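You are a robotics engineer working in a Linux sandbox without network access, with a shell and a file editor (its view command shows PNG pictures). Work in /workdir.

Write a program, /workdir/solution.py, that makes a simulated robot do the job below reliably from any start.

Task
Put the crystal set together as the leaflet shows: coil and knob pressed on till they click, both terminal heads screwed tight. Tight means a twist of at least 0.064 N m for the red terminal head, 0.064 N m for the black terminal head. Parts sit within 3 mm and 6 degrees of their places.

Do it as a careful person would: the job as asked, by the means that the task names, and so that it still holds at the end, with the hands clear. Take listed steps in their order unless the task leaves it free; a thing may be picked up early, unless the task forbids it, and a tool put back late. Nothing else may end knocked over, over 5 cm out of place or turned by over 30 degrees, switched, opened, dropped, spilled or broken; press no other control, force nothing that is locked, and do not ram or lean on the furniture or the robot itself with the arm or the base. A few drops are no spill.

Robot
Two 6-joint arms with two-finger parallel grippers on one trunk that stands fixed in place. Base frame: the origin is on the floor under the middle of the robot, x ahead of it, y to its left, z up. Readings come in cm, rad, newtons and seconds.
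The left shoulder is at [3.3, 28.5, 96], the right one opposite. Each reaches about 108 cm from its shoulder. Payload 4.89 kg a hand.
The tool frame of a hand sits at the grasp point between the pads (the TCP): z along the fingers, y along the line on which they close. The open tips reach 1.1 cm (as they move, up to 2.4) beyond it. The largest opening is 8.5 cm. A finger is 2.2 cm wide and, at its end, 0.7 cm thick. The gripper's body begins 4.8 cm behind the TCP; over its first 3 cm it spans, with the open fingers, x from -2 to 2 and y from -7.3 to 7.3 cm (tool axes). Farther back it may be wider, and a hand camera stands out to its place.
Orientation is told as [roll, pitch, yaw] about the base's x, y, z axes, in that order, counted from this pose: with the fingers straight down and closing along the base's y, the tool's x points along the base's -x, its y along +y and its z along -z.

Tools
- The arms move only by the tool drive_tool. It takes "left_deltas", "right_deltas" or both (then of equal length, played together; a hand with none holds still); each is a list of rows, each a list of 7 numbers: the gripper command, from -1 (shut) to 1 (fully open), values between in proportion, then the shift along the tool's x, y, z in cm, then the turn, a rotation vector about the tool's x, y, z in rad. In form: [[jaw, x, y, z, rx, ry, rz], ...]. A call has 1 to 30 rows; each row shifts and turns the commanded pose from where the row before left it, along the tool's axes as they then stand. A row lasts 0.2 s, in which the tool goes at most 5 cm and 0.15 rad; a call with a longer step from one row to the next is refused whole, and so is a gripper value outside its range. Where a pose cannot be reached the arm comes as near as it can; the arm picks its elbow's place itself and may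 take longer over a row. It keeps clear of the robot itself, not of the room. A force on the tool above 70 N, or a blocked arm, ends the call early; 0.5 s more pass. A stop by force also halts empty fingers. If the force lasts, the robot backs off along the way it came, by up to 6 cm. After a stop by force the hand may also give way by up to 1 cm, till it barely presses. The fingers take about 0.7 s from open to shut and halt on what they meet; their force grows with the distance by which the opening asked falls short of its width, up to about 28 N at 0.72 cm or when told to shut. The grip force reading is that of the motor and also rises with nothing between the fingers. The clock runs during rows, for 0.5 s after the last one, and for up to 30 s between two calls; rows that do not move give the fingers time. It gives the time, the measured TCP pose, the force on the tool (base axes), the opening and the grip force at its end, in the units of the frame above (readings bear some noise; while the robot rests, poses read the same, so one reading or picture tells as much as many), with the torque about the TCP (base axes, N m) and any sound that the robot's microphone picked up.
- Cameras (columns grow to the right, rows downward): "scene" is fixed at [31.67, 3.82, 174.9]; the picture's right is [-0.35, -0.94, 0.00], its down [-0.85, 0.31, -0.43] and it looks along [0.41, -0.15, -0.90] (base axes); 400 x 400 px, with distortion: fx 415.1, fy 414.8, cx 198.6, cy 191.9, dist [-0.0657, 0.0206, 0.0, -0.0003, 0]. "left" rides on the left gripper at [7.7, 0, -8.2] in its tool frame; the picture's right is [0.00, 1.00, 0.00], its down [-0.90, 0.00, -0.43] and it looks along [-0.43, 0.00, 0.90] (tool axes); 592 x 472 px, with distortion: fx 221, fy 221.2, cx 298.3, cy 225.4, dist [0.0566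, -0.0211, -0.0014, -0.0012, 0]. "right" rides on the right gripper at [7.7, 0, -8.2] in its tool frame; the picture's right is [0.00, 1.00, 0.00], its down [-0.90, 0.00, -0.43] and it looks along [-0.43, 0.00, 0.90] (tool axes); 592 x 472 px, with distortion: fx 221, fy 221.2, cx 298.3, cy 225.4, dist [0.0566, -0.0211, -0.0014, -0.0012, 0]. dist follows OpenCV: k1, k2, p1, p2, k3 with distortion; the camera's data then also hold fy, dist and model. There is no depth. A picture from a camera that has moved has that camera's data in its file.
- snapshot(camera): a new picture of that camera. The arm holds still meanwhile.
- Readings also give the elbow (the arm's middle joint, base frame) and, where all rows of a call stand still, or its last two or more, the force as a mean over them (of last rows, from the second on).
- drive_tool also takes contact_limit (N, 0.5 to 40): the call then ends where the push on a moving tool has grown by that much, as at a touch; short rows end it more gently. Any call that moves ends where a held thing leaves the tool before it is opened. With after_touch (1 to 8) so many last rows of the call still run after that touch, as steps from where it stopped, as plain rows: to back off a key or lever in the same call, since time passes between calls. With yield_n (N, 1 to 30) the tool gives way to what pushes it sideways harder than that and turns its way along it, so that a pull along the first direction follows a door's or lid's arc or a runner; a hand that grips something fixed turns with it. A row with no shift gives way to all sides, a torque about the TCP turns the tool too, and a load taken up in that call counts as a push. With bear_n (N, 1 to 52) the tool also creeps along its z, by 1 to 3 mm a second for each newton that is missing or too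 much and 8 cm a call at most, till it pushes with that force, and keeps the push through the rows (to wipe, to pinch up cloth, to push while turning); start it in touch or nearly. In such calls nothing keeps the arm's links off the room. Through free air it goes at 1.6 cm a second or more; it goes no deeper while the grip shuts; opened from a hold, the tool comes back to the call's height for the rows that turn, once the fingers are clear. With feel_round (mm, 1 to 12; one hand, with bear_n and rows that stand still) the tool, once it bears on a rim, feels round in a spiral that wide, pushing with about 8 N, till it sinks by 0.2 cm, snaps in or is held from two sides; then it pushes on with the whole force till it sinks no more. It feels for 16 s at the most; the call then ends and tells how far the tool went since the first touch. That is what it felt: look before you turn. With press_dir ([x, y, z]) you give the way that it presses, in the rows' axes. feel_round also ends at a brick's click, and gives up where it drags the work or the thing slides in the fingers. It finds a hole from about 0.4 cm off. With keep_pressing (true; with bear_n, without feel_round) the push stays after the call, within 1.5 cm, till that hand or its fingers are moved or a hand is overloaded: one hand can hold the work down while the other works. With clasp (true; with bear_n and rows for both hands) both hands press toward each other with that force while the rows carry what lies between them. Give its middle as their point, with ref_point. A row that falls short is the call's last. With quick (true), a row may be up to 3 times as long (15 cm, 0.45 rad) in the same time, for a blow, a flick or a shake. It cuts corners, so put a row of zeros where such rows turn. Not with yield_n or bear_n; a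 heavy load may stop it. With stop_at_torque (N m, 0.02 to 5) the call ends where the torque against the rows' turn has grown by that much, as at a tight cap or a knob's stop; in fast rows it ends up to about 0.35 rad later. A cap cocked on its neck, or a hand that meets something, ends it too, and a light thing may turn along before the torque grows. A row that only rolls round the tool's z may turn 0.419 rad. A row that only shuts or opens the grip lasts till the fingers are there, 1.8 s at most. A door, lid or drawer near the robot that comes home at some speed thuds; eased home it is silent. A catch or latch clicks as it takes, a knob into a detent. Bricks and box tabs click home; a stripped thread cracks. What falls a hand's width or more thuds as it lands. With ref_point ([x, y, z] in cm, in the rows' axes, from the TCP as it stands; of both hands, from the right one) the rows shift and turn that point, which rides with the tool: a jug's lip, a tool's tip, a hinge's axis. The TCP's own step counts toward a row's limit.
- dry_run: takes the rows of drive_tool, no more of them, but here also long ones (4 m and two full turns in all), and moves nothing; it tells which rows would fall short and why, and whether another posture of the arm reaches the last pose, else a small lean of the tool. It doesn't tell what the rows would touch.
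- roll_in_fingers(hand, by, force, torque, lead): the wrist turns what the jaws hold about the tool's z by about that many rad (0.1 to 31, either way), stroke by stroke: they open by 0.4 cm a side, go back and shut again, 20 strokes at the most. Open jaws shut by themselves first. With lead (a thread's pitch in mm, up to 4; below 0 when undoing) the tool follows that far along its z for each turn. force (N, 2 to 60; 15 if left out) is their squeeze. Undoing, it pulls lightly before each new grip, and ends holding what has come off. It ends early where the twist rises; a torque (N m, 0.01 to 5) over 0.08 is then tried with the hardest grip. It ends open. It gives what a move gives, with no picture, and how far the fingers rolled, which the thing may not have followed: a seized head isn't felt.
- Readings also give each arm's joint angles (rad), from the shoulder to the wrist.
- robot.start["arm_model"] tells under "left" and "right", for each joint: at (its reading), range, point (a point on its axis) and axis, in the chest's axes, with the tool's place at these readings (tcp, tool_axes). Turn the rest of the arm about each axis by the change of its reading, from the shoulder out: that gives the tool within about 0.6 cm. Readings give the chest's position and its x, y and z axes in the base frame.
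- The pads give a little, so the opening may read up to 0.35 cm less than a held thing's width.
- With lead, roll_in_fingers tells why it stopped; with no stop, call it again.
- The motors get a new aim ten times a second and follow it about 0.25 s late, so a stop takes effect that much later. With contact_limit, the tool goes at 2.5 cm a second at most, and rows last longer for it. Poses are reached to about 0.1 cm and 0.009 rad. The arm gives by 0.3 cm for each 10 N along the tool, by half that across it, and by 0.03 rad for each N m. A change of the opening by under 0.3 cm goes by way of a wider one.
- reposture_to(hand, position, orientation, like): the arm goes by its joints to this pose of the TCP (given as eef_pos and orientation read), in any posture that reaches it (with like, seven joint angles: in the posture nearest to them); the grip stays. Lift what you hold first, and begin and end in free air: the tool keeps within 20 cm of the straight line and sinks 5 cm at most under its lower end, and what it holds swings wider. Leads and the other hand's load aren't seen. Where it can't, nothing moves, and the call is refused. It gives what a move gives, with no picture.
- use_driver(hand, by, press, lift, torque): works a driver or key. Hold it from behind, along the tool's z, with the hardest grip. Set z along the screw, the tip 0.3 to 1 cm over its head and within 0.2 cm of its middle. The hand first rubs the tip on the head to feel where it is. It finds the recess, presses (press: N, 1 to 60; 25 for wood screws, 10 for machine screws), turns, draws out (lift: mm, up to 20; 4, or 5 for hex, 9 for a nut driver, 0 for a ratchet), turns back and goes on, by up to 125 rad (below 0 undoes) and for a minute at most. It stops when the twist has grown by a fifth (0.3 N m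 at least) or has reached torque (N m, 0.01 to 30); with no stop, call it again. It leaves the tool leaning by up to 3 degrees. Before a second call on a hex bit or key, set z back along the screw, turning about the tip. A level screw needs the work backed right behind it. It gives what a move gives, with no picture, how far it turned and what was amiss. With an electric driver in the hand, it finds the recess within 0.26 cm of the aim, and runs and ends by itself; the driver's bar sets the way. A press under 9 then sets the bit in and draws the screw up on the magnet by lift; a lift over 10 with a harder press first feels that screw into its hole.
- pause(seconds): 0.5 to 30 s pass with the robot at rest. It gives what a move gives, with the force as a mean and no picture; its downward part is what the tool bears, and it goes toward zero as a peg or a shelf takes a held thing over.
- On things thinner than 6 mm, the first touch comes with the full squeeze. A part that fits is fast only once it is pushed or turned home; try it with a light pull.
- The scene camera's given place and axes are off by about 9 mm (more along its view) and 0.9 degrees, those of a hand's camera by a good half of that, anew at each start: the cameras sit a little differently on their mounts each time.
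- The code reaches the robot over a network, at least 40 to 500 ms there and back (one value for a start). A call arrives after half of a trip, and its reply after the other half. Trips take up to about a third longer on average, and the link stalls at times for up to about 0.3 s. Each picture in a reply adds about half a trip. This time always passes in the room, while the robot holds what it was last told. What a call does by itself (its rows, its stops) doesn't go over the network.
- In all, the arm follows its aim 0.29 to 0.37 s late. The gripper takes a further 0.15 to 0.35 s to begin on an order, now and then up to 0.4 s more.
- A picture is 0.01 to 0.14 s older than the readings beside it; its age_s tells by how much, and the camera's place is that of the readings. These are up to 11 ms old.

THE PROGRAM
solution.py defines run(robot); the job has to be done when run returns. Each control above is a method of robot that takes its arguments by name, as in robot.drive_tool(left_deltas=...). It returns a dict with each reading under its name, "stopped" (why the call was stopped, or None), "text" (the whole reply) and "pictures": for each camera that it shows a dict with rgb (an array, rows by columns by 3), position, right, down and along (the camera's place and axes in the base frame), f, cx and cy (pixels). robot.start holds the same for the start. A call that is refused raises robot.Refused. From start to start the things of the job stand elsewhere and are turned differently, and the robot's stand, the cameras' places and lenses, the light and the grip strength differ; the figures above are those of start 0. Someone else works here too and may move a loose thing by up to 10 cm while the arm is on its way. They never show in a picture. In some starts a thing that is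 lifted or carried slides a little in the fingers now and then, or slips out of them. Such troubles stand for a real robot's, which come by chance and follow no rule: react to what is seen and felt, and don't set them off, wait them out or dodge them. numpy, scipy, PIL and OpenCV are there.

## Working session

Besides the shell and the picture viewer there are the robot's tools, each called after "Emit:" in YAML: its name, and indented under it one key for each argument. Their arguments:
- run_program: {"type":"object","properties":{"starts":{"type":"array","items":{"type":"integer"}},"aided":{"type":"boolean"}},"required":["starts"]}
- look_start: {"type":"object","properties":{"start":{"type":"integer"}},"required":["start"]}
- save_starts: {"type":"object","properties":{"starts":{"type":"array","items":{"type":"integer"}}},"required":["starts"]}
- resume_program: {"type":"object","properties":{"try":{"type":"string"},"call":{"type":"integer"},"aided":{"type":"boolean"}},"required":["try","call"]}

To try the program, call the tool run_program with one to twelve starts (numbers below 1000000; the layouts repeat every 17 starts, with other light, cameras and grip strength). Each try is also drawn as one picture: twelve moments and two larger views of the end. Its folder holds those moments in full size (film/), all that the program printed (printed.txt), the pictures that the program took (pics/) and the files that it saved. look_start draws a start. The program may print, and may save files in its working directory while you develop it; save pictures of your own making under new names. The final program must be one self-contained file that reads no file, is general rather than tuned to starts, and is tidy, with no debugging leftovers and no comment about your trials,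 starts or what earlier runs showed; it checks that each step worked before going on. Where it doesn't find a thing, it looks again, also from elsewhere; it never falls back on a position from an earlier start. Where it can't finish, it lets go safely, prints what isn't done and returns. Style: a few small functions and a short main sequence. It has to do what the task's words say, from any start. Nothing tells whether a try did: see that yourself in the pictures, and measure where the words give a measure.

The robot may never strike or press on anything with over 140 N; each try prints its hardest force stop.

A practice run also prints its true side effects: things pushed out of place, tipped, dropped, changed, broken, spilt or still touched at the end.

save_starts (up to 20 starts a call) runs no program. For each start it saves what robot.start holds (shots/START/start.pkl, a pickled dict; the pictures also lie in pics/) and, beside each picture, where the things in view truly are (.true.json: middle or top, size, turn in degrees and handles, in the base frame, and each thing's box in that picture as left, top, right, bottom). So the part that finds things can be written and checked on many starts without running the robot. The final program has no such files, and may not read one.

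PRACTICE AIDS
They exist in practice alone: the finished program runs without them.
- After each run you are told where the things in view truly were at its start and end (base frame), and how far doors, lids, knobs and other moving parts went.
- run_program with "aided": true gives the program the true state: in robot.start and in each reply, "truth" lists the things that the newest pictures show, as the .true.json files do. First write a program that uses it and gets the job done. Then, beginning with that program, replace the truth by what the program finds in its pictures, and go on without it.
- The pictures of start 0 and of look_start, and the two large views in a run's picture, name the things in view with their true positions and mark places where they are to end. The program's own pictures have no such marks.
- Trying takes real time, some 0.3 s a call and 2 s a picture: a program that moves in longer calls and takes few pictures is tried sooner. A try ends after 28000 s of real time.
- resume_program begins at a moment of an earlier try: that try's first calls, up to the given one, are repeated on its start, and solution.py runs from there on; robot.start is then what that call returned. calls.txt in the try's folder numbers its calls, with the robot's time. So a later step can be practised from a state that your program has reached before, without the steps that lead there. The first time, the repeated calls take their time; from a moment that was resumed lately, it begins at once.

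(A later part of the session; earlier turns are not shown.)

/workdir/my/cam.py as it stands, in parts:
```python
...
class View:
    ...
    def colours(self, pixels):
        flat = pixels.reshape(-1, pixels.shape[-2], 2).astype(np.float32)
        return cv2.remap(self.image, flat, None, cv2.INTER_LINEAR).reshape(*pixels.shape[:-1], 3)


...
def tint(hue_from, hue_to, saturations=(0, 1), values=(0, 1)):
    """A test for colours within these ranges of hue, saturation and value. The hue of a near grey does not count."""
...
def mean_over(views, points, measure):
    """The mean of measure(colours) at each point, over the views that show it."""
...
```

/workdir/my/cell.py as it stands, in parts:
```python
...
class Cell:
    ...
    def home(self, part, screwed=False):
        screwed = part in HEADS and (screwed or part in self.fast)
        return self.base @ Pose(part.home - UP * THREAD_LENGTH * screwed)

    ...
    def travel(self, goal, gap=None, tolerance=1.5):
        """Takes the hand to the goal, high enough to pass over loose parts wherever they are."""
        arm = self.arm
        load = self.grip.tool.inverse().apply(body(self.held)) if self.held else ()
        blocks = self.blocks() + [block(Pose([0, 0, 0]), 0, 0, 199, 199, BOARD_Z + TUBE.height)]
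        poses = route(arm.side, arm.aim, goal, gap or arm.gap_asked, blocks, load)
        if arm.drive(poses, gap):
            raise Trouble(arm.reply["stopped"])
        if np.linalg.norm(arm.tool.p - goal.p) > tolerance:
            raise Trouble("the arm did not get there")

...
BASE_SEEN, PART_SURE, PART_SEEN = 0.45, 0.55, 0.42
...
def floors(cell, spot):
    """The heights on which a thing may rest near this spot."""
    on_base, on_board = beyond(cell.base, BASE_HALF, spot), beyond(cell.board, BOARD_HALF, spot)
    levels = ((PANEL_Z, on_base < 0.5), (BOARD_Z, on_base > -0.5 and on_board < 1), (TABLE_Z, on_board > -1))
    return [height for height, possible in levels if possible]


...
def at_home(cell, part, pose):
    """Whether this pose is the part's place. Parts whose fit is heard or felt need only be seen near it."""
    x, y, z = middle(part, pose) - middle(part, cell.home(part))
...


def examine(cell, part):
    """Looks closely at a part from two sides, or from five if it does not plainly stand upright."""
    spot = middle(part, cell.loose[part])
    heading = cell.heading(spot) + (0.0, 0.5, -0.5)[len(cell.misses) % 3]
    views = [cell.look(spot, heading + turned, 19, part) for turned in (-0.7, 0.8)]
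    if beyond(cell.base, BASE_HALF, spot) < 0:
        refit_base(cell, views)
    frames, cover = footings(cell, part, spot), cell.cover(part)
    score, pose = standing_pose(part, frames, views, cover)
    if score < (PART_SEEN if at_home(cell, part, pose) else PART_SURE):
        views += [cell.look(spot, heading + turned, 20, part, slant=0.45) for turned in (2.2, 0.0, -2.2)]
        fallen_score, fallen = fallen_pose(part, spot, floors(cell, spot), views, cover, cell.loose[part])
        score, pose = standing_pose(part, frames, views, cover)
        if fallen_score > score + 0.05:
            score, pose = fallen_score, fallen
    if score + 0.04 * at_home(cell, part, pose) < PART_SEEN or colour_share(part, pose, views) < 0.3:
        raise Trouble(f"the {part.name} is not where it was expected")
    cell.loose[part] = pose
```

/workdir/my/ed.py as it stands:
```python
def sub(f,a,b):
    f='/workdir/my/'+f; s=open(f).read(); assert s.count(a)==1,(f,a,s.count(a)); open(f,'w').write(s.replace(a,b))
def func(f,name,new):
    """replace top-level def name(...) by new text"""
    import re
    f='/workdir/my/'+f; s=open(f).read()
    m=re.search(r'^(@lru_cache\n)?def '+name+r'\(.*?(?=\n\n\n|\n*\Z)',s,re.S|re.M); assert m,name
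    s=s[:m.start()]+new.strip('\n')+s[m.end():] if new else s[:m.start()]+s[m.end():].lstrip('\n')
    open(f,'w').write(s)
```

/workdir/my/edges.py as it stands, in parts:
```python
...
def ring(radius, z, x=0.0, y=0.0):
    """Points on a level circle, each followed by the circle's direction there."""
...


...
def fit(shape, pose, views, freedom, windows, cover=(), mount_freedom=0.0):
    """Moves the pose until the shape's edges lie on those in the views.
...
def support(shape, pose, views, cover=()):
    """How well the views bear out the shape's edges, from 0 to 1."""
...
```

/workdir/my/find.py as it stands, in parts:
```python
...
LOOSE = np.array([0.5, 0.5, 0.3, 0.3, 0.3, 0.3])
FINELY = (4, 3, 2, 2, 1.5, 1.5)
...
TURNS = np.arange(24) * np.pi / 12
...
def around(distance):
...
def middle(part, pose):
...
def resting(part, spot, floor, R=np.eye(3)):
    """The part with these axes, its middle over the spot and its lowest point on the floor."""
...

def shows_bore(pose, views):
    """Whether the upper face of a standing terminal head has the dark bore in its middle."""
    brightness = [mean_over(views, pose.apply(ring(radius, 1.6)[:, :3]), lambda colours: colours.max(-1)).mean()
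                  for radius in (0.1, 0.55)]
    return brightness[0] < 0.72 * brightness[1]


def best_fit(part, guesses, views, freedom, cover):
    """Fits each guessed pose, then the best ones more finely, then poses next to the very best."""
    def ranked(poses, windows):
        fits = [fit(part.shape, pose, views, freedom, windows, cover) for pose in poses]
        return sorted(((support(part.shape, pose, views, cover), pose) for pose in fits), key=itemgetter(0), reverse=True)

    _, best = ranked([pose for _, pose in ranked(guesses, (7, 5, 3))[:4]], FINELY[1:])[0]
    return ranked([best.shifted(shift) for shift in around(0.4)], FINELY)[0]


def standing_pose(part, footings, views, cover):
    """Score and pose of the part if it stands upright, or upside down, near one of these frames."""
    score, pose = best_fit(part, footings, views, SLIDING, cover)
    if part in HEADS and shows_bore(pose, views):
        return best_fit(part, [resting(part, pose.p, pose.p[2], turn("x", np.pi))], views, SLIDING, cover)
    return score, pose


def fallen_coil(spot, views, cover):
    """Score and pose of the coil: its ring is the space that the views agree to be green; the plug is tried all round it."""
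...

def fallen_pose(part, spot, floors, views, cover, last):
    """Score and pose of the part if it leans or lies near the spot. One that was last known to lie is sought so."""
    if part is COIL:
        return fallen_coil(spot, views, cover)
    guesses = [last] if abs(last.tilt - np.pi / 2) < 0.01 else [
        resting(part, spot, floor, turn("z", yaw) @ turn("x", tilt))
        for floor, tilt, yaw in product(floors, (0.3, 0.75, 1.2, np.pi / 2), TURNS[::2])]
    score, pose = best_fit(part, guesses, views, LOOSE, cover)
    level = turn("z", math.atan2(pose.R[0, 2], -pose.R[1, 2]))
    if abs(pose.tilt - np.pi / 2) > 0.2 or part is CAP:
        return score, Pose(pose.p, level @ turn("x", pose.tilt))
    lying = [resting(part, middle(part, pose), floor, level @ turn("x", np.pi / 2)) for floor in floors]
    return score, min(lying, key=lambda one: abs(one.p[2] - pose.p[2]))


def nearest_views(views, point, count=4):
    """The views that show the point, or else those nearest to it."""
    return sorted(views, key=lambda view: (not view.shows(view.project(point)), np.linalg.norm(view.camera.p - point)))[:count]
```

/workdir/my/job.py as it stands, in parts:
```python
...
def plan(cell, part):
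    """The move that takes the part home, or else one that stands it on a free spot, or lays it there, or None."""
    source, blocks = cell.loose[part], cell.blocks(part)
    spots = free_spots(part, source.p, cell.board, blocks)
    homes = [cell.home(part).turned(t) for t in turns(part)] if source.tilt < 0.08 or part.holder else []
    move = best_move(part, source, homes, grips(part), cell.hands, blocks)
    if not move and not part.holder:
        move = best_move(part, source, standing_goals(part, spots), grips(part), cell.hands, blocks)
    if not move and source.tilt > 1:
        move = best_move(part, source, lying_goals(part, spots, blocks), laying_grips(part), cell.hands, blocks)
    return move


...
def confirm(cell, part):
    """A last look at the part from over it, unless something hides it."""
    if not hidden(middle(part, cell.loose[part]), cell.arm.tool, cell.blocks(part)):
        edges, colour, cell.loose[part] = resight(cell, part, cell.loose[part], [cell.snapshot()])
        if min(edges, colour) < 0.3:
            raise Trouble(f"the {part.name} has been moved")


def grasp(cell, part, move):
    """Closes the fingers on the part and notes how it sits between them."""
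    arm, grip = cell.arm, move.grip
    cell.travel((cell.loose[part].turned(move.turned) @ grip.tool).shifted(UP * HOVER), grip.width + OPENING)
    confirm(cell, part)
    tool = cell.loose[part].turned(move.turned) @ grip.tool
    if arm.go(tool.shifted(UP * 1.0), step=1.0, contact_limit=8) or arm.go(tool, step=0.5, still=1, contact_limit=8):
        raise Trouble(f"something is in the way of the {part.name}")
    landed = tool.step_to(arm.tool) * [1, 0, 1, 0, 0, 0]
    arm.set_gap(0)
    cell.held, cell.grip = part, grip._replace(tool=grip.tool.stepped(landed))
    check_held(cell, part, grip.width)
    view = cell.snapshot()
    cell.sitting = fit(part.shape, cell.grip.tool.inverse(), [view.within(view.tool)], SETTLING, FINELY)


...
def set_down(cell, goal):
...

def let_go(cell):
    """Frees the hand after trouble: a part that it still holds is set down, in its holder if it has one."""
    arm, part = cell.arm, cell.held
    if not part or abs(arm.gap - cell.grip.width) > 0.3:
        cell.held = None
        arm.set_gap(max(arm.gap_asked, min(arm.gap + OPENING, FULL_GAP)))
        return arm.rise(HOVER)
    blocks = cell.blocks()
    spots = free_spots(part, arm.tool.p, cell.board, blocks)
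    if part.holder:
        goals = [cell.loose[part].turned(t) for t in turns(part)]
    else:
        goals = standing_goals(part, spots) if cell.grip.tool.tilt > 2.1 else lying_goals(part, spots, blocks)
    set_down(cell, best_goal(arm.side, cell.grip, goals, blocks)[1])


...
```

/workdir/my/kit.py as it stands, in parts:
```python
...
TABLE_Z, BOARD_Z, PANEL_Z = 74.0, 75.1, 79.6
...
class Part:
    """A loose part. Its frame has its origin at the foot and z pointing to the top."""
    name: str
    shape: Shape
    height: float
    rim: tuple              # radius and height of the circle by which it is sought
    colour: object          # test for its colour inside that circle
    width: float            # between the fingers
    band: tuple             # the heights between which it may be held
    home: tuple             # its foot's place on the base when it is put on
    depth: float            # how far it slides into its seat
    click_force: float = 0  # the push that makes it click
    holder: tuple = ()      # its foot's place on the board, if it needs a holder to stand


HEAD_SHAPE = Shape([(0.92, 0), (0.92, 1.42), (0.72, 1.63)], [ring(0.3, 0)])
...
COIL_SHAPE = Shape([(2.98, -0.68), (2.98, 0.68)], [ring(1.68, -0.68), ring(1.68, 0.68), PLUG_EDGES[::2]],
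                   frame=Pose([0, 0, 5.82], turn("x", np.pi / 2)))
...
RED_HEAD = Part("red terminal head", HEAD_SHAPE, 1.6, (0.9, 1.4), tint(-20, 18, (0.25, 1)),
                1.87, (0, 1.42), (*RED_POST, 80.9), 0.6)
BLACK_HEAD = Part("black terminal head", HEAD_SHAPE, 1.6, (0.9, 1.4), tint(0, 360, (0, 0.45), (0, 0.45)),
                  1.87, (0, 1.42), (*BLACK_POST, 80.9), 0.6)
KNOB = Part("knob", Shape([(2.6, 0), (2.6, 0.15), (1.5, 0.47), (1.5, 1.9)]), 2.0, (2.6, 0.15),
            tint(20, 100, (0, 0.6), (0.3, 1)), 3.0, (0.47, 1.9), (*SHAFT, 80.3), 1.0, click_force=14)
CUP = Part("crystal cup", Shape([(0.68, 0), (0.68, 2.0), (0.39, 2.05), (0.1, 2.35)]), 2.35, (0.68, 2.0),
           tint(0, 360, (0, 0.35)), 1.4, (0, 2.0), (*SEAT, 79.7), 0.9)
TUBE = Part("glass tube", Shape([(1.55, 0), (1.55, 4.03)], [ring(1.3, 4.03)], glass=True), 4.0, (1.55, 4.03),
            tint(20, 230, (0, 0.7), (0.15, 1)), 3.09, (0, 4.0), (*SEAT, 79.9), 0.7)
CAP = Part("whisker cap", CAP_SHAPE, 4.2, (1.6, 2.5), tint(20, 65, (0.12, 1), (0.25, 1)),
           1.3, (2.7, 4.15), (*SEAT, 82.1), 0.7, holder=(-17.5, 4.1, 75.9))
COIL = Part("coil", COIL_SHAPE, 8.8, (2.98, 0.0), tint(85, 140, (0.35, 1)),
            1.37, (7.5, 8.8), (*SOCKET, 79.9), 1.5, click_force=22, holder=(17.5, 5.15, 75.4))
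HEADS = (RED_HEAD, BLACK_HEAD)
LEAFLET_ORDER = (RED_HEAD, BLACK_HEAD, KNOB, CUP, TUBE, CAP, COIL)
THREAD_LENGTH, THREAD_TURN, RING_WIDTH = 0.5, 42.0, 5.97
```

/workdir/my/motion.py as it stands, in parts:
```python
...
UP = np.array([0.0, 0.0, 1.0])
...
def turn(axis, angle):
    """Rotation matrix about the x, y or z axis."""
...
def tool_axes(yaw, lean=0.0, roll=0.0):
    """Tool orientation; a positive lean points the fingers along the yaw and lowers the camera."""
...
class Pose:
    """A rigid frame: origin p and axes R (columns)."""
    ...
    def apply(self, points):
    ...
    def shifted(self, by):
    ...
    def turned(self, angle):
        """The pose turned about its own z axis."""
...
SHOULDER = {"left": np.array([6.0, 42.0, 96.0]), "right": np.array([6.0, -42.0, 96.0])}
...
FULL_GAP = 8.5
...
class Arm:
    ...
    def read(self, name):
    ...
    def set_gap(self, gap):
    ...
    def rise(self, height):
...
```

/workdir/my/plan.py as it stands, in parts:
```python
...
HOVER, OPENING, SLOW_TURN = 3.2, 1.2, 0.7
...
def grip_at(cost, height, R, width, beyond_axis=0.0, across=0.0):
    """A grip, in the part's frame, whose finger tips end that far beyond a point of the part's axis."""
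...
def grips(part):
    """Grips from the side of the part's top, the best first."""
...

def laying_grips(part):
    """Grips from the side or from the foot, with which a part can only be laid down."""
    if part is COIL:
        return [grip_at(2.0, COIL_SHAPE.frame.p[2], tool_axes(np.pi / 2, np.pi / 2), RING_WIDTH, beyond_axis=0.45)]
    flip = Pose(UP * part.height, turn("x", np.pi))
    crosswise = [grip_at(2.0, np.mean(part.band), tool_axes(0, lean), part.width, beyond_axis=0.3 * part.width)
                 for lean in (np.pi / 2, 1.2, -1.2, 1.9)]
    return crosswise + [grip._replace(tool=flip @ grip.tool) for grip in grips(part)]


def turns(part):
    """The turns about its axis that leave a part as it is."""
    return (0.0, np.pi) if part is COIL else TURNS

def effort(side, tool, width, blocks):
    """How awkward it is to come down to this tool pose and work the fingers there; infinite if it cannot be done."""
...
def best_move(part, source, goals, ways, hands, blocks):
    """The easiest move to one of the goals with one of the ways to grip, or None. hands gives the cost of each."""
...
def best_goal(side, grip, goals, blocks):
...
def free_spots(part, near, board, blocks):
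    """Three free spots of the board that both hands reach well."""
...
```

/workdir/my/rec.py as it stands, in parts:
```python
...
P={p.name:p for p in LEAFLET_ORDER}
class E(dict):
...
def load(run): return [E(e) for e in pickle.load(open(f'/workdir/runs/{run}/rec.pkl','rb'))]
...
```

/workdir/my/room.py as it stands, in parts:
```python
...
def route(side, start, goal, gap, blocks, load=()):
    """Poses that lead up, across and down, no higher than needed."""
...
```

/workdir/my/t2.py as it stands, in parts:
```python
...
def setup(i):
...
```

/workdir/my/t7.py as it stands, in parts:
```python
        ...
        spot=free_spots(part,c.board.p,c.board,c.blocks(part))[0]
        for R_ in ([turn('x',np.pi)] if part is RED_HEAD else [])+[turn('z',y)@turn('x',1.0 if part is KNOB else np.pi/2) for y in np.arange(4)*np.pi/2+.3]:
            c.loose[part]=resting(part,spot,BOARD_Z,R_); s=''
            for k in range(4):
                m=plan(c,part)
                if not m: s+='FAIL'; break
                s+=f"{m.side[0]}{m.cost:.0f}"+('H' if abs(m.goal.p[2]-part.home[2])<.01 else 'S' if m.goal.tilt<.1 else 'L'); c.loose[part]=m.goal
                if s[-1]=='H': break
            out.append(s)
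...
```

View /workdir/my/v.png

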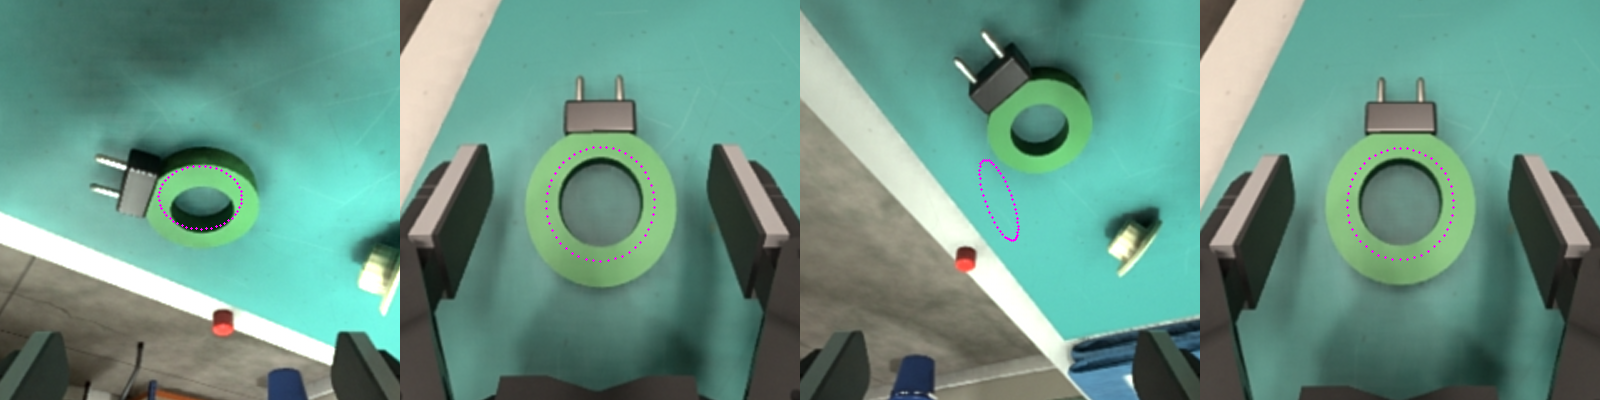

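```bash
cd /workdir; mkdir -p my/bak2; cp my/{motion,cam,edges,kit,find,room,plan,cell,job}.py my/bak2/; python3 - <<'EOF'
exec(open('/workdir/my/ed.py').read())
# kit
sub('kit.py','''    holder: tuple = ()      # its foot's place on the board, if it needs a holder to stand
''','''    holder: tuple = ()      # its foot's place on the board, if it needs a holder to stand
    rests: tuple = (np.pi / 2,)   # the tilts at which it can be laid down on the way to standing it up
''')
sub('kit.py','1.0, click_force=14)','1.0, click_force=14, rests=(0.7, 2.13))')
sub('kit.py','holder=(-17.5, 4.1, 75.9))','holder=(-17.5, 4.1, 75.9), rests=(1.03, 2.11))')
sub('kit.py','tint(85, 140, (0.35, 1))','tint(85, 140, (0.27, 1))')
sub('kit.py','HEADS = (RED_HEAD, BLACK_HEAD)','HEADS, BRIMMED = (RED_HEAD, BLACK_HEAD), (KNOB, CAP)')
# find
func('find.py','shows_bore','''
def brightness(views, pose, radius, height):
    return mean_over(views, pose.apply(ring(radius, height)[:, :3]), lambda colours: colours.max(-1)).mean()


def upturned(part, pose, views):
    """Whether the top of a standing head shows its dark bore, or that of the cup lacks the dark crystal."""
    if pose.tilt > 0.1:
        return False
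    if part is CUP:
        return brightness(views, pose, 0.25, 2.05) > 0.82 * brightness(views, pose, 0.55, 2.05)
    return part in HEADS and brightness(views, pose, 0.1, 1.6) < 0.72 * brightness(views, pose, 0.55, 1.6)
''')
sub('find.py','if part in HEADS and shows_bore(pose, views):','if upturned(part, pose, views):')
func('find.py','fallen_pose','''
def fallen_pose(part, spot, floors, views, cover, last):
    """Score and pose of the part if it leans or lies near the spot. One that was last known to lie is sought so."""
    if part is COIL:
        return fallen_coil(spot, views, cover)
    tilts = (0.3, 0.75, 1.2, np.pi / 2) + ((2.1, 3.0) if part in BRIMMED else ())
    guesses = [last] if abs(last.tilt - np.pi / 2) < 0.01 and part not in BRIMMED else [
        resting(part, spot, floor, turn("z", yaw) @ turn("x", tilt)) for floor, tilt, yaw in product(floors, tilts, TURNS[::2])]
    score, pose = best_fit(part, guesses, views, LOOSE, cover)
    if part is CUP and pose.tilt > 1:
        both_ways = pose, pose @ Pose(UP * CUP.band[1], turn("x", np.pi))
        pose = min(both_ways, key=lambda one: brightness(views, one, 0.25, 2.15))
    level = turn("z", math.atan2(pose.R[0, 2], -pose.R[1, 2]))
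    if abs(pose.tilt - np.pi / 2) > 0.2 or part in BRIMMED:
        return score, Pose(pose.p, level @ turn("x", pose.tilt))
    lying = [resting(part, middle(part, pose), floor, level @ turn("x", np.pi / 2)) for floor in floors]
    return score, min(lying, key=lambda one: abs(one.p[2] - pose.p[2]))
''')
# cell
sub('cell.py','''    if score < (PART_SEEN if at_home(cell, part, pose) else PART_SURE):
''','''    felt = at_home(cell, part, pose) and (part in HEADS or part in cell.fast)
    if score < (PART_SEEN if felt else PART_SURE):
''')
sub('cell.py','if fallen_score > score + 0.05:','if fallen_score > score + 0.05 and not upturned(part, fallen, views):')
sub('cell.py','poses = route(arm.side, arm.aim, goal, gap or arm.gap_asked, blocks, load)','poses = route(arm.side, arm.aim, goal, gap or arm.gap_asked, blocks, load)')
# plan
func('plan.py','laying_grips','''
def laying_grips(part):
    """Grips from the side or from the foot, with which a part can only be laid down."""
    if part is COIL:
        return [grip_at(2.0, COIL_SHAPE.frame.p[2], tool_axes(np.pi / 2, np.pi / 2), RING_WIDTH, beyond_axis=0.45)]
    if part in BRIMMED:
        return [grip_at(2.0, part.rim[1], tool_axes(0, lean), 2 * part.rim[0], beyond_axis=0.6) for lean in TURNS]
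    flip, deep = Pose(UP * part.height, turn("x", np.pi)), 0.3 * part.width
    crosswise = [grip_at(2.0, np.mean(part.band), tool_axes(0, lean), part.width, deep) for lean in (np.pi / 2, 1.2, -1.2, 1.9)]
    lengthwise = [grip_at(5.0, part.height / 2, tool_axes(0, np.pi / 2) @ turn("z", quarter), part.height, deep, across)
                  for quarter, across in product((np.pi / 2, -np.pi / 2), (0.0, 0.5, -0.5))]
    return crosswise + [grip._replace(tool=flip @ grip.tool) for grip in grips(part)] + lengthwise
''')
func('plan.py','lying_goals','''
def lying_goals(part, tilt, spots, blocks):
    """Poses with this tilt, if possible such from which a hand can take the part by its top to stand it up."""
    low_grips = [grip for grip in grips(part) if grip.tool.tilt < np.pi - 0.3 * tilt]
    leaning = turn("x" if part is COIL else "y", tilt)
    poses = [resting(part, spot, BOARD_Z, turn("z", yaw) @ leaning) for spot, yaw in product(spots, TURNS)]
    handy = [pose for pose in poses if any(effort(side, pose.turned(t) @ grip.tool, grip.width, blocks) < 6
                                           for grip, side, t in product(low_grips, SHOULDER, (0, np.pi)))]
    return [pose.turned(t) for pose, t in product(handy or poses, (0, np.pi))]
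''')
# job
sub('job.py','''    if not move and source.tilt > 1:
        move = best_move(part, source, lying_goals(part, spots, blocks), laying_grips(part), cell.hands, blocks)
''','''    for tilt in part.rests:
        if not move and source.tilt > tilt - 0.6:
            move = best_move(part, source, lying_goals(part, tilt, spots, blocks), laying_grips(part), cell.hands, blocks)
''')
sub('job.py','if min(edges, colour) < 0.3:','if edges < (0.3 if colour > 0.3 else PART_SURE):')
sub('job.py','''    cell.travel((cell.loose[part].turned(move.turned) @ grip.tool).shifted(UP * HOVER), grip.width + OPENING)
    confirm(cell, part)
    tool = cell.loose[part].turned(move.turned) @ grip.tool
''','''    cell.loose[part] = cell.loose[part].turned(move.turned)
    cell.travel((cell.loose[part] @ grip.tool).shifted(UP * HOVER), grip.width + OPENING)
    confirm(cell, part)
    tool = cell.loose[part] @ grip.tool
''')
func('job.py','let_go','''
def let_go(cell):
    """Frees the hand after trouble: a part that it still holds is put back where it was taken from."""
    arm = cell.arm
    if cell.held and abs(arm.gap - cell.grip.width) < 0.3:
        return set_down(cell, cell.loose[cell.held])
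    cell.held = None
    arm.set_gap(max(arm.gap_asked, min(arm.gap + OPENING, FULL_GAP)))
    arm.rise(HOVER)
''')
EOF
python3 my/t21.py 022_start120_1 022_start123_29 022_start123_49 022_start126_151 022_start126_232 022_start130_1 022_start133_55 022_start133_63 022_start130_54 018_start58
```

```text
018_start58_41 crysta 3s fallen 0.56 stand 0.34 col 1.00 err [-0.  0. -0.] tilt 20 23
022_start120_118 whiske 5s fallen 0.59 stand 0.26 col 0.95 err [ 0.   0.  -0.1] tilt 119 121
022_start120_178 whiske 5s fallen 0.60 stand 0.19 col 0.95 err [ 0.   0.1 -0.1] tilt 119 121
022_start123_29 knob 5s fallen 0.28 stand 0.15 col 0.60 err [ 1.1  0.3 -0.6] tilt 170 123
022_start123_49 knob 5s fallen 0.69 stand 0.16 col 0.96 err [0.1 0.  0.1] tilt 123 123
022_start126_151 whiske 6s fallen 0.34 stand 0.25 col 0.76 err [-0.   0.1 -0. ] tilt 121 87
022_start126_232 whiske 6s fallen 0.57 stand 0.23 col 0.79 err [ 0.   0.  -0.1] tilt 90 90
022_start130_109 whiske 10s fallen 0.62 stand 0.30 col 0.97 err [ 0. -0.  0.] tilt 123 121
022_start130_130 whiske 6s fallen 0.38 stand 0.23 col 0.76 err [ 0.1  0.1 -0.2] tilt 64 94
022_start130_170 whiske 6s fallen 0.55 stand 0.26 col 0.81 err [ 0.1 -0.  -0.1] tilt 94 94
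022_start130_54 crysta 5s fallen 0.52 stand 0.28 col 1.00 err [ 0.1 -0.1 -0. ] tilt 90 90
022_start133_55 crysta 3s fallen 0.54 stand 0.30 col 0.93 err [-0.1 -0.1 -0. ] tilt 90 90
022_start133_63 crysta 3s fallen 0.58 stand 0.20 col 0.92 err [-0.1 -0.  -0. ] tilt 90 90
```

View /workdir/my/v.png

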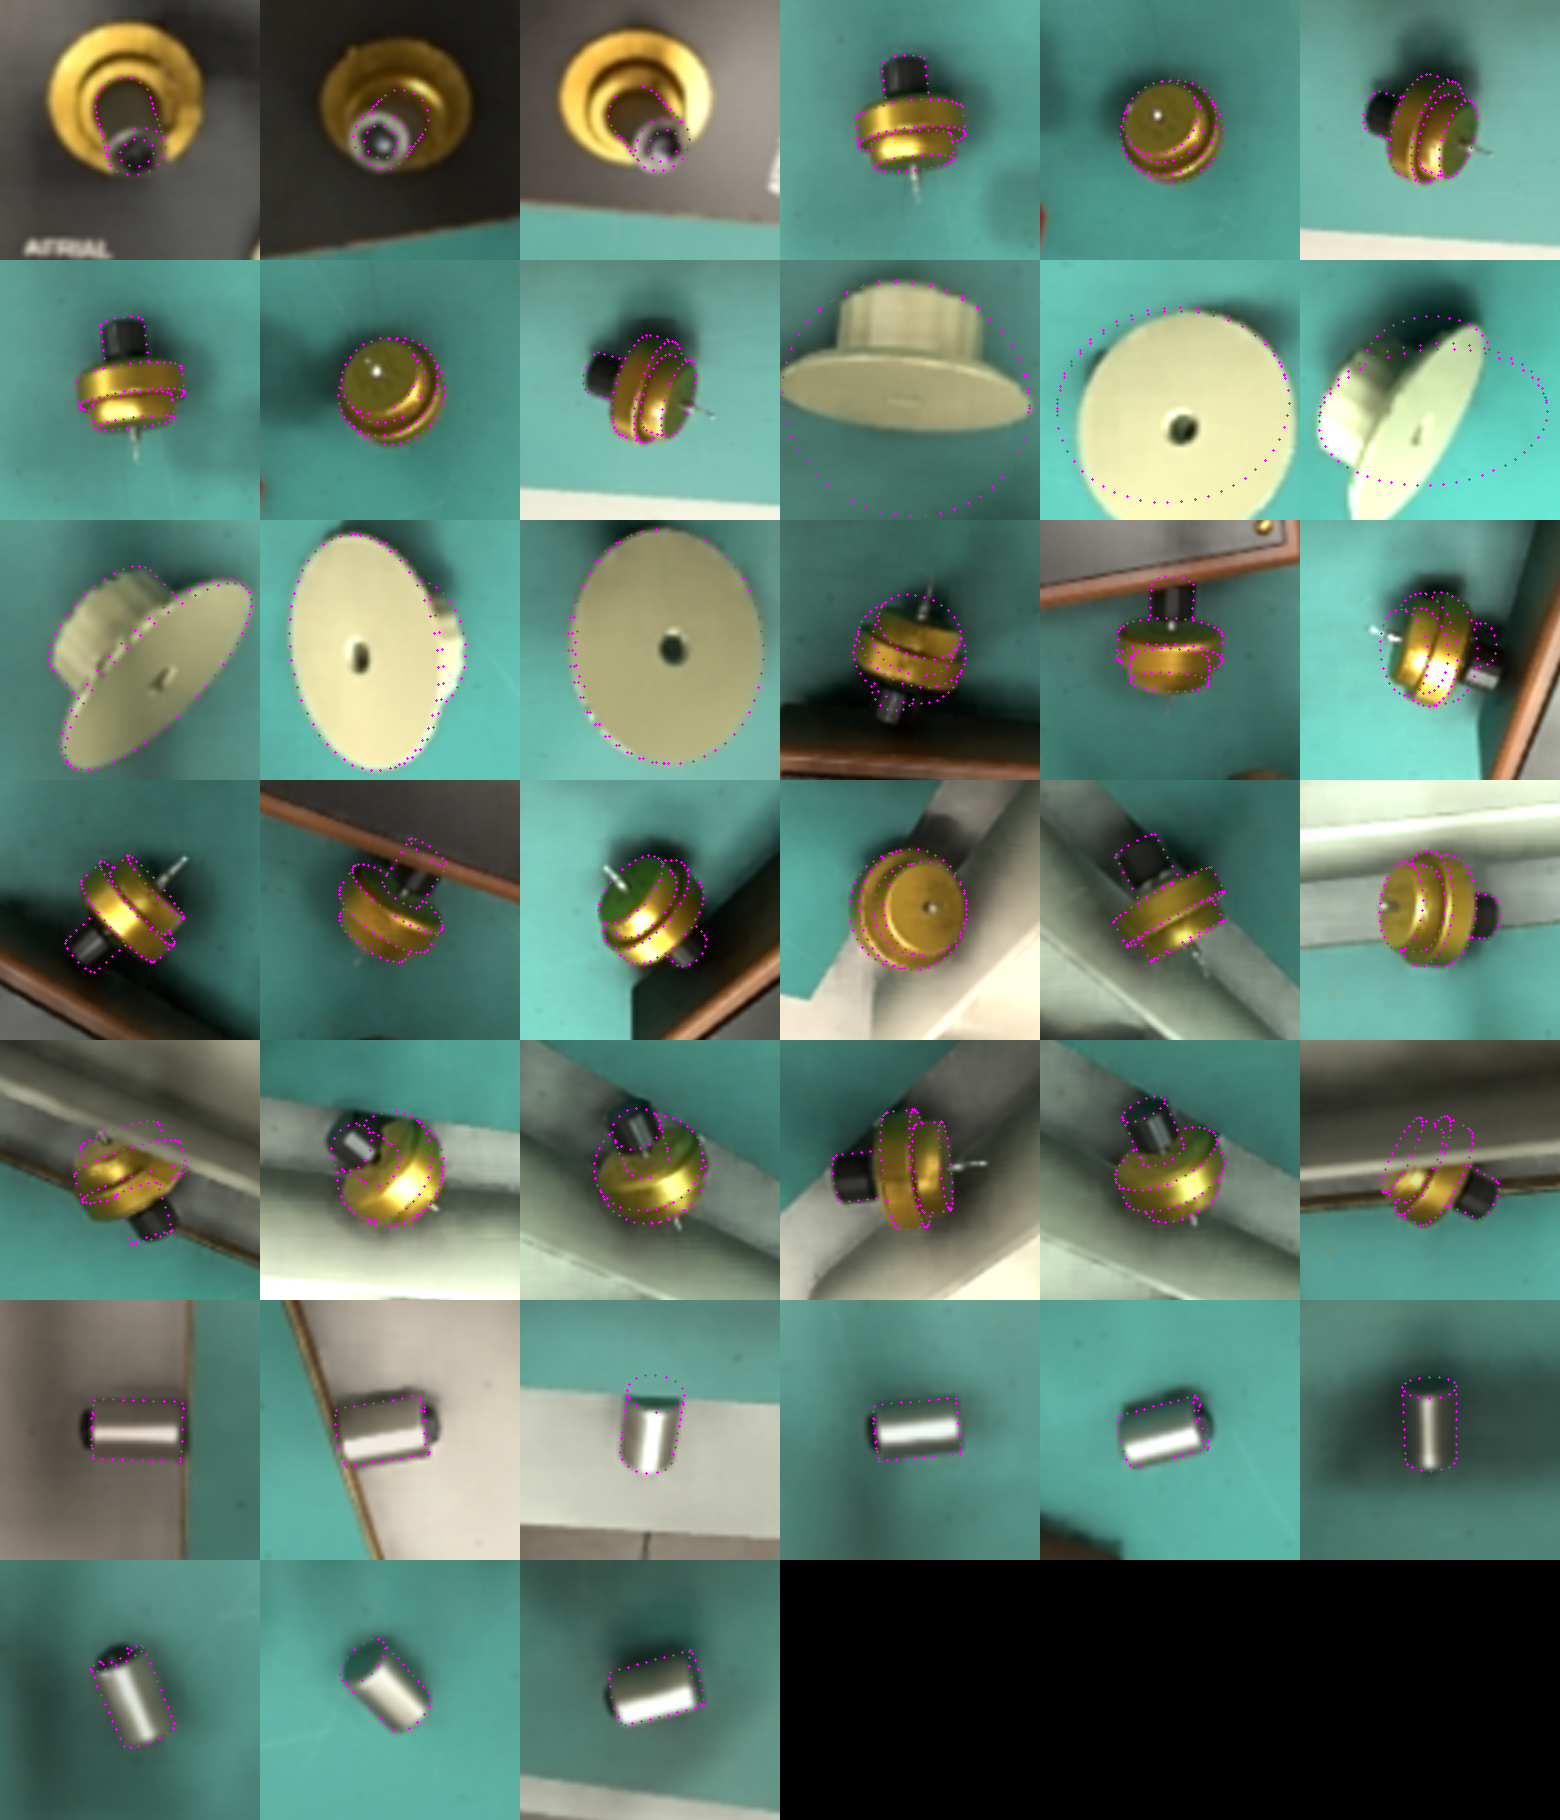

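```bash
cd /workdir; cat > my/t26.py <<'EOF'
exec(open('/workdir/my/rec.py').read())
import glob,types
var=sys.argv[1]
def bf(part, guesses, views, freedom, cover, w=(7,5,3), keep=4):
    def ranked(poses, windows):
        fits = [fit(part.shape, pose, views, freedom, windows, cover) for pose in poses]
        return sorted(((support(part.shape, pose, views, cover), pose) for pose in fits), key=itemgetter(0), reverse=True)
    _, best = ranked([pose for _, pose in ranked(guesses, w)[:keep]], FINELY[1:])[0]
    return ranked([best.shifted(shift) for shift in around(0.4)], FINELY)[0]
res=[]
for f in sorted(glob.glob('/workdir/my/fcases/*')):
    c=pickle.load(open(f,'rb')); p=P[c['part']]; t=c['t']
    if p is COIL or t['tilt']>175: continue
    G=[E(e) for e in c['G']]; V=[e['view'] for e in G]
    PL=G[-1]['PL']; cell=types.SimpleNamespace(base=G[-1]['B'],board=Pose(*G[-1]['board'])); spot0=middle(p,PL[p])
    cover=[(q.shape,z) for q,z in PL.items() if q is not p]; t0=time.time(); out=[]
    for off in ([0,0,0],[0.5,0.4,0]):
        spot=spot0+off; fl=floors(cell,spot); tilts=(0.3, 0.75, 1.2, np.pi / 2) + ((2.1, 3.0) if p in BRIMMED else ())
        def gs(spot,yaws): return [resting(p, spot, floor, turn("z", yaw) @ turn("x", tilt)) for floor, tilt, yaw in product(fl, tilts, yaws)]
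        if var=='a': sc,pose=bf(p,gs(spot,TURNS[::2]),V,LOOSE,cover)
        if var=='b': sc,pose=bf(p,gs(spot,TURNS[::2]),V,LOOSE,cover,(12,9,7,5,3),6)
        if var=='c':
            sc,pose=bf(p,gs(spot,TURNS[::2]),V,LOOSE,cover,(12,9,7,5,3),4)
            sc,pose=bf(p,[pose]+gs(middle(p,pose),TURNS[1::2]),V,LOOSE,cover)
        if var=='d':
            sc,pose=bf(p,gs(spot,TURNS[::2]),V,LOOSE,cover)
            sc,pose=bf(p,[pose]+gs(middle(p,pose),TURNS[1::2]),V,LOOSE,cover)
        ok=np.linalg.norm(pose.apply([0,0,p.height/2])-t['centre'])<0.45 and min(abs(pose.tilt*57.3-t['tilt']),abs(180-pose.tilt*57.3-t['tilt']) if p is TUBE else 99)<8
        out.append(f'{sc:.2f}'+('' if ok else 'X')); res.append(ok)
    print(f.split('/')[-1][:-4],p.name[:6],t['tilt'],*out,f'{(time.time()-t0)/2:.0f}s',flush=True)
print(var,sum(res),len(res))
EOF
export OMP_NUM_THREADS=1 OPENBLAS_NUM_THREADS=1; (python3 my/t26.py a > /tmp/a.txt; python3 my/t26.py b > /tmp/b.txt) & python3 my/t26.py d > /tmp/d.txt; wait; paste /tmp/a.txt <(cut -d' ' -f4- /tmp/b.txt) <(cut -d' ' -f4- /tmp/d.txt); tail -qn1 /tmp/[abd].txt
```

```text
017_start12_14 red te 90 0.74 0.74 3s	90 0.74 0.74 5s	90 0.74 0.74 6s
017_start12_28 red te 90 0.71 0.72 3s	90 0.71 0.71 5s	90 0.71 0.71 6s
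018_start55_109 whiske 57 0.61 0.61 6s	0.61 0.62 9s	0.61 0.61 11s
018_start58_41 crysta 23 0.56 0.48X 3s	0.58 0.55 4s	0.57 0.57 6s
018_start63_14 red te 90 0.51 0.51 3s	90 0.51 0.51 4s	90 0.51 0.51 6s
018_start63_29 red te 90 0.52 0.52 3s	90 0.52 0.52 4s	90 0.51 0.52 6s
019_start73_32 black  90 0.53 0.53 3s	90 0.53 0.53 5s	90 0.53 0.53 6s
020_start80_15 red te 90 0.68 0.68 3s	90 0.68 0.68 5s	90 0.68 0.68 6s
020_start88_253 crysta 90 0.52 0.52 3s	0.52 0.52 4s	0.52 0.52 5s
022_start120_118 whiske 121 0.59 0.59 5s	0.59 0.59 9s	0.60 0.60 12s
022_start120_178 whiske 121 0.60 0.35X 6s	0.60 0.59 9s	0.60 0.59 12s
022_start120_84 glass  90 0.60 0.60 4s	90 0.60 0.60 6s	90 0.61 0.60 8s
022_start123_29 knob 123 0.28X 0.27X 5s	0.71 0.38X 9s	0.27X 0.26X 11s
022_start123_49 knob 123 0.69 0.42X 5s	0.71 0.42X 9s	0.70 0.42X 11s
022_start126_151 whiske 87 0.34X 0.59 6s	0.59 0.59 9s	0.59 0.59 12s
022_start126_232 whiske 90 0.57 0.31X 6s	0.57 0.57 9s	0.57 0.57 11s
022_start130_109 whiske 121 0.62 0.37X 11s	0.63 0.47X 17s	0.62 0.63 21s
022_start130_130 whiske 94 0.38X 0.55 6s	0.56 0.55 9s	0.55 0.55 12s
022_start130_170 whiske 94 0.55 0.55 6s	0.55 0.55 9s	0.55 0.55 12s
022_start130_54 crysta 90 0.52 0.56 5s	0.61 0.58 7s	0.61 0.61 10s
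022_start133_103 glass  90 0.58 0.58 4s	90 0.58 0.58 6s	90 0.58 0.58 8s
022_start133_163 glass  90 0.61 0.61 4s	90 0.61 0.61 6s	90 0.61 0.61 8s
022_start133_55 crysta 90 0.54 0.58 3s	0.55 0.54 4s	0.54 0.55 6s
022_start133_63 crysta 90 0.58 0.56 3s	0.58 0.56 4s	0.57 0.58 6s
a 39 48		
a 39 48
b 45 48
d 45 48
```

```bash
cd /workdir; python3 - <<'EOF'
exec(open('/workdir/my/ed.py').read())
sub('find.py','def best_fit(part, guesses, views, freedom, cover):','def best_fit(part, guesses, views, freedom, cover, roughly=(7, 5, 3)):')
sub('find.py','ranked(guesses, (7, 5, 3))','ranked(guesses, roughly)')
func('find.py','fallen_pose','''
def tumbled_fit(part, spot, floors, views, cover):
    """The best fit from all the ways in which the part may lean or lie: first round the spot, then round what was found."""
    def guesses(centre, yaws):
        tilts = (0.3, 0.75, 1.2, np.pi / 2) + ((2.1, 3.0) if part in BRIMMED else ())
        return [resting(part, centre, floor, turn("z", yaw) @ turn("x", tilt)) for floor, tilt, yaw in product(floors, tilts, yaws)]

    _, pose = best_fit(part, guesses(spot, TURNS[::2]), views, LOOSE, cover, (12, 9, 7, 5, 3))
    return best_fit(part, [pose] + guesses(middle(part, pose), TURNS[1::2]), views, LOOSE, cover)


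def fallen_pose(part, spot, floors, views, cover, last):
    """Score and pose of the part if it leans or lies near the spot. One that was last known to lie is sought so."""
    if part is COIL:
        return fallen_coil(spot, views, cover)
    if abs(last.tilt - np.pi / 2) < 0.01 and part not in BRIMMED:
        score, pose = best_fit(part, [last], views, LOOSE, cover)
    else:
        score, pose = tumbled_fit(part, spot, floors, views, cover)
    if part is CUP and pose.tilt > 1:
        both_ways = pose, pose @ Pose(UP * CUP.band[1], turn("x", np.pi))
        pose = min(both_ways, key=lambda one: brightness(views, one, 0.25, 2.15))
    level = turn("z", math.atan2(pose.R[0, 2], -pose.R[1, 2]))
    if abs(pose.tilt - np.pi / 2) > 0.2 or part in BRIMMED:
        return score, Pose(pose.p, level @ turn("x", pose.tilt))
    lying = [resting(part, middle(part, pose), floor, level @ turn("x", np.pi / 2)) for floor in floors]
    return score, min(lying, key=lambda one: abs(one.p[2] - pose.p[2]))
''')
s=open('/workdir/my/t26.py').read().replace("        ok=np","        if var=='r': sc,pose=fallen_pose(p,spot,fl,V,cover,Pose([0,0,0]))\n        ok=np"); open('/workdir/my/t26.py','w').write(s)
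s=open('/workdir/my/t7.py').read()
s=s.replace("for R_ in ([turn('x',np.pi)] if part is RED_HEAD else [])+[turn('z',y)@turn('x',1.0 if part is KNOB else np.pi/2) for y in np.arange(4)*np.pi/2+.3]:",
"for R_ in ([turn('x',np.pi)] if part in (RED_HEAD,CUP,KNOB,CAP) else [])+[turn('z',y)@turn('x',tl) for tl in {KNOB:(2.14,),CAP:(1.03,1.57,2.11)}.get(part,(np.pi/2,)) for y in np.arange(4)*np.pi/2+.3]:")
s=s.replace("c.loose[part]=m.goal\n","c.loose[part]=m.goal if not (part is KNOB and m.goal.tilt<1) else resting(part,m.goal.p,BOARD_Z)\n").replace("range(4):\n                m","range(5):\n                m")
open('/workdir/my/t7.py','w').write(s)
EOF
export OMP_NUM_THREADS=1 OPENBLAS_NUM_THREADS=1; python3 my/t26.py r > /tmp/r.txt & timeout 560 python3 my/t7.py; wait; grep "X\|^r " /tmp/r.txt
```

```text
46 red terminal head ['r9Lr10Sr3H', 'r10Sr3H', 'r3Lr11Sr3H', 'r3Lr11Sr3H', 'r10Sr3H'] 9s
46 crystal cup ['r8Lr9Sr4H', 'r7Sr4H', 'r3Lr10Sr4H', 'r4Lr10Sr4H', 'r7Sr4H'] 25s
46 glass tube ['r4Sr1H', 'l6Sr1H', 'r6Sr1H', 'r4Sr1H'] 13s
46 whisker cap ['r4Lr4Lr4H', 'r4H', 'r4H', 'r4H', 'r4H', 'r6H', 'r9H', 'r3Lr4H', 'r6H', 'r4Lr4H', 'r4Lr4H', 'r4Lr4H', 'r4Lr4H'] 13s
46 coil ['r7H', 'l11H', 'r3Lr10H', 'r7H'] 5s
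46 knob ['r3Lr4Lr3H', 'r4Lr3H', 'r4Lr3H', 'r4Lr3H', 'r4Lr3H'] 9s
39 red terminal head ['r10Ll12Sl6H', 'r10Sl6H', 'r3Ll11Sl6H', 'r3Ll11Sl6H', 'r3Ll11Sl6H'] 13s
39 crystal cup ['r8Ll9Sr6H', 'r8Sr6H', 'r3Ll9Sr6H', 'r4Ll9Sr6H', 'r4Ll9Sr6H'] 27s
39 glass tube ['r4Sr2H', 'l6Sr2H', 'r4Sr2H', 'r4Sr2H'] 13s
39 whisker cap ['r4Lr4Lr4H', 'r4H', 'r4H', 'r4H', 'r4H', 'r6H', 'l8H', 'r3Lr4H', 'r7H', 'r4Lr4H', 'r4Lr4H', 'r4Lr4H', 'r4Lr4H'] 12s
39 coil ['r3Lr3Lr3Lr3Lr3L', 'r3Lr3Lr3Lr3Lr3L', 'r3Lr3Lr3Lr3Lr3L', 'r4Lr3Lr3Lr3Lr3L'] 80s
39 knob ['r3Lr4Ll4H', 'r4Ll4H', 'l6Ll4H', 'r4Ll4H', 'r4Ll4H'] 9s
35 red terminal head ['r9Lr9Sl5H', 'r10Sl5H', 'r3Lr10Sl5H', 'r3Lr10Sl5H', 'r10Sl5H'] 10s
35 crystal cup ['r8Lr10Sl6H', 'r7Sl6H', 'r3Ll10Sl6H', 'r4Ll10Sl6H', 'r8Sl6H'] 23s
35 glass tube ['r4Sr2H', 'l6Sr2H', 'r4Sr2H', 'r4Sr2H'] 18s
35 whisker cap ['r4Lr4Lr4H', 'r4H', 'r5H', 'r4H', 'r4H', 'r6H', 'r3Lr4H', 'r6H', 'r6H', 'r4Lr4H', 'r4Lr4H', 'r4Lr4H', 'r4Lr4H'] 10s
35 coil ['l8H', 'l10H', 'r8H', 'l8H'] 0s
35 knob ['r3Lr4Ll4H', 'r4Ll4H', 'l5Ll4H', 'r4Ll4H', 'r4Ll4H'] 8s
44 red terminal head ['r10Lr11Sr4H', 'r11Sr3H', 'r3Lr10Sr3H', 'r10Sr3H', 'r3Lr10Sr3H'] 7s
44 crystal cup ['r8Lr8Sr5H', 'r8Sr4H', 'r3Lr10Sr5H', 'r8Sr4H', 'r4Lr10Sr5H'] 16s
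44 glass tube ['r4Sr2H', 'r6Sr1H', 'r4Sr2H', 'r3Lr5Sr2H'] 11s
44 whisker cap ['r4Lr4Lr4H', 'r4H', 'r4H', 'r4H', 'r7H', 'r6H', 'r7H', 'r6H', 'r3Lr5H', 'r4Lr3Lr5H', 'r4Lr4H', 'r4Lr5H', 'r5Lr4H'] 10s
44 coil ['r3Lr3Lr3Lr3Lr3L', 'r3Lr3Lr3Lr3Lr3L', 'r3Lr3Lr3Lr3Lr3L', 'r3Lr3Lr3Lr3Lr3L'] 81s
44 knob ['r3Lr2Lr2Lr2Lr2L', 'r4Lr3H', 'r4Lr3H', 'r4Lr3H', 'r2Lr2Lr2Lr2Lr2L'] 16s
022_start123_29 knob 123 0.72 0.39X 15s
022_start123_49 knob 123 0.71 0.42X 15s
r 46 48
```

```bash
cd /workdir; cat > /tmp/t27.py <<'EOF'
exec(open('my/t2.py').read().split("if __name__")[0])
for i in range(34,51):
    d,c=setup(i); part=COIL
    c.loose={COIL:c.loose[COIL]}; c.fitted=[p for p in LEAFLET_ORDER if p is not COIL]
    blocks=c.blocks(part); homes=[c.home(part).turned(t) for t in turns(part)]; hold=[(c.board@Pose(part.holder)).turned(t) for t in turns(part)]
    def lows(goals):
        return sorted({(side[0],round(math.degrees(np.pi-g.tool.tilt)),g.width) for g in grips(part) for side in c.hands if g.tool.tilt<np.pi-.5 and best_goal(side,g,goals,blocks)[0]<20},key=lambda x:-x[1])
    spots=free_spots(part,c.board.p,c.board,blocks); res=[]
    for goals in (homes,hold):
        n=0
        for yaw in TURNS[::2]:
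            src=resting(part,spots[0],BOARD_Z,turn('z',yaw)@turn('x',np.pi/2))
            n+=bool(best_move(part,src,goals,grips(part),c.hands,blocks))
        res.append(n)
    print(i,i%17,c.home(part).p.round(0),round(math.degrees(c.base.yaw)),res,lows(homes)[:3],flush=True)
EOF
python3 /tmp/t27.py
```

```text
34 0 [81. 11. 80.] 33 [4, 9] [('r', 59, 5.97), ('r', 56, 5.97), ('l', 54, 1.37)]
35 1 [82. 16. 80.] 129 [8, 7] [('r', 59, 5.97), ('l', 56, 5.97), ('l', 54, 5.97)]
36 2 [ 68. -11.  80.] -139 [10, 10] [('r', 59, 5.97), ('r', 56, 5.97), ('l', 54, 1.37)]
37 3 [81.  5. 80.] -102 [9, 9] [('r', 59, 5.97), ('r', 56, 5.97), ('l', 54, 1.37)]
38 4 [77.  2. 80.] 117 [10, 10] [('l', 56, 5.97), ('r', 54, 1.37), ('l', 54, 5.97)]
39 5 [86. 12. 80.] 115 [8, 7] [('l', 56, 5.97), ('l', 54, 1.37), ('l', 54, 5.97)]
40 6 [76. 13. 80.] 145 [9, 9] [('l', 59, 5.97), ('r', 59, 5.97), ('l', 56, 5.97)]
41 7 [91. 14. 80.] 26 [4, 9] [('l', 54, 1.37), ('l', 48, 5.97), ('l', 46, 5.97)]
42 8 [84.  0. 80.] -46 [8, 7] [('r', 59, 5.97), ('l', 56, 5.97), ('r', 56, 5.97)]
43 9 [79.  5. 80.] 64 [11, 11] [('r', 59, 5.97), ('r', 56, 5.97), ('l', 54, 1.37)]
44 10 [ 52. -40.  80.] 99 [5, 7] [('r', 59, 5.97), ('r', 54, 1.37), ('r', 52, 5.97)]
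45 11 [79. -5. 80.] -143 [9, 9] [('r', 59, 5.97), ('r', 56, 5.97), ('l', 54, 1.37)]
46 12 [81.  3. 80.] -45 [8, 7] [('r', 59, 5.97), ('l', 56, 5.97), ('r', 56, 5.97)]
47 13 [75. 20. 80.] 84 [11, 11] [('r', 59, 5.97), ('r', 56, 5.97), ('l', 54, 1.37)]
48 14 [86. 12. 80.] 91 [10, 9] [('l', 59, 5.97), ('r', 59, 5.97), ('l', 56, 5.97)]
49 15 [86.  8. 80.] -131 [10, 10] [('l', 59, 5.97), ('r', 59, 5.97), ('l', 56, 5.97)]
50 16 [ 75. -19.  80.] -134 [9, 9] [('r', 59, 5.97), ('r', 56, 5.97), ('r', 54, 1.37)]
```

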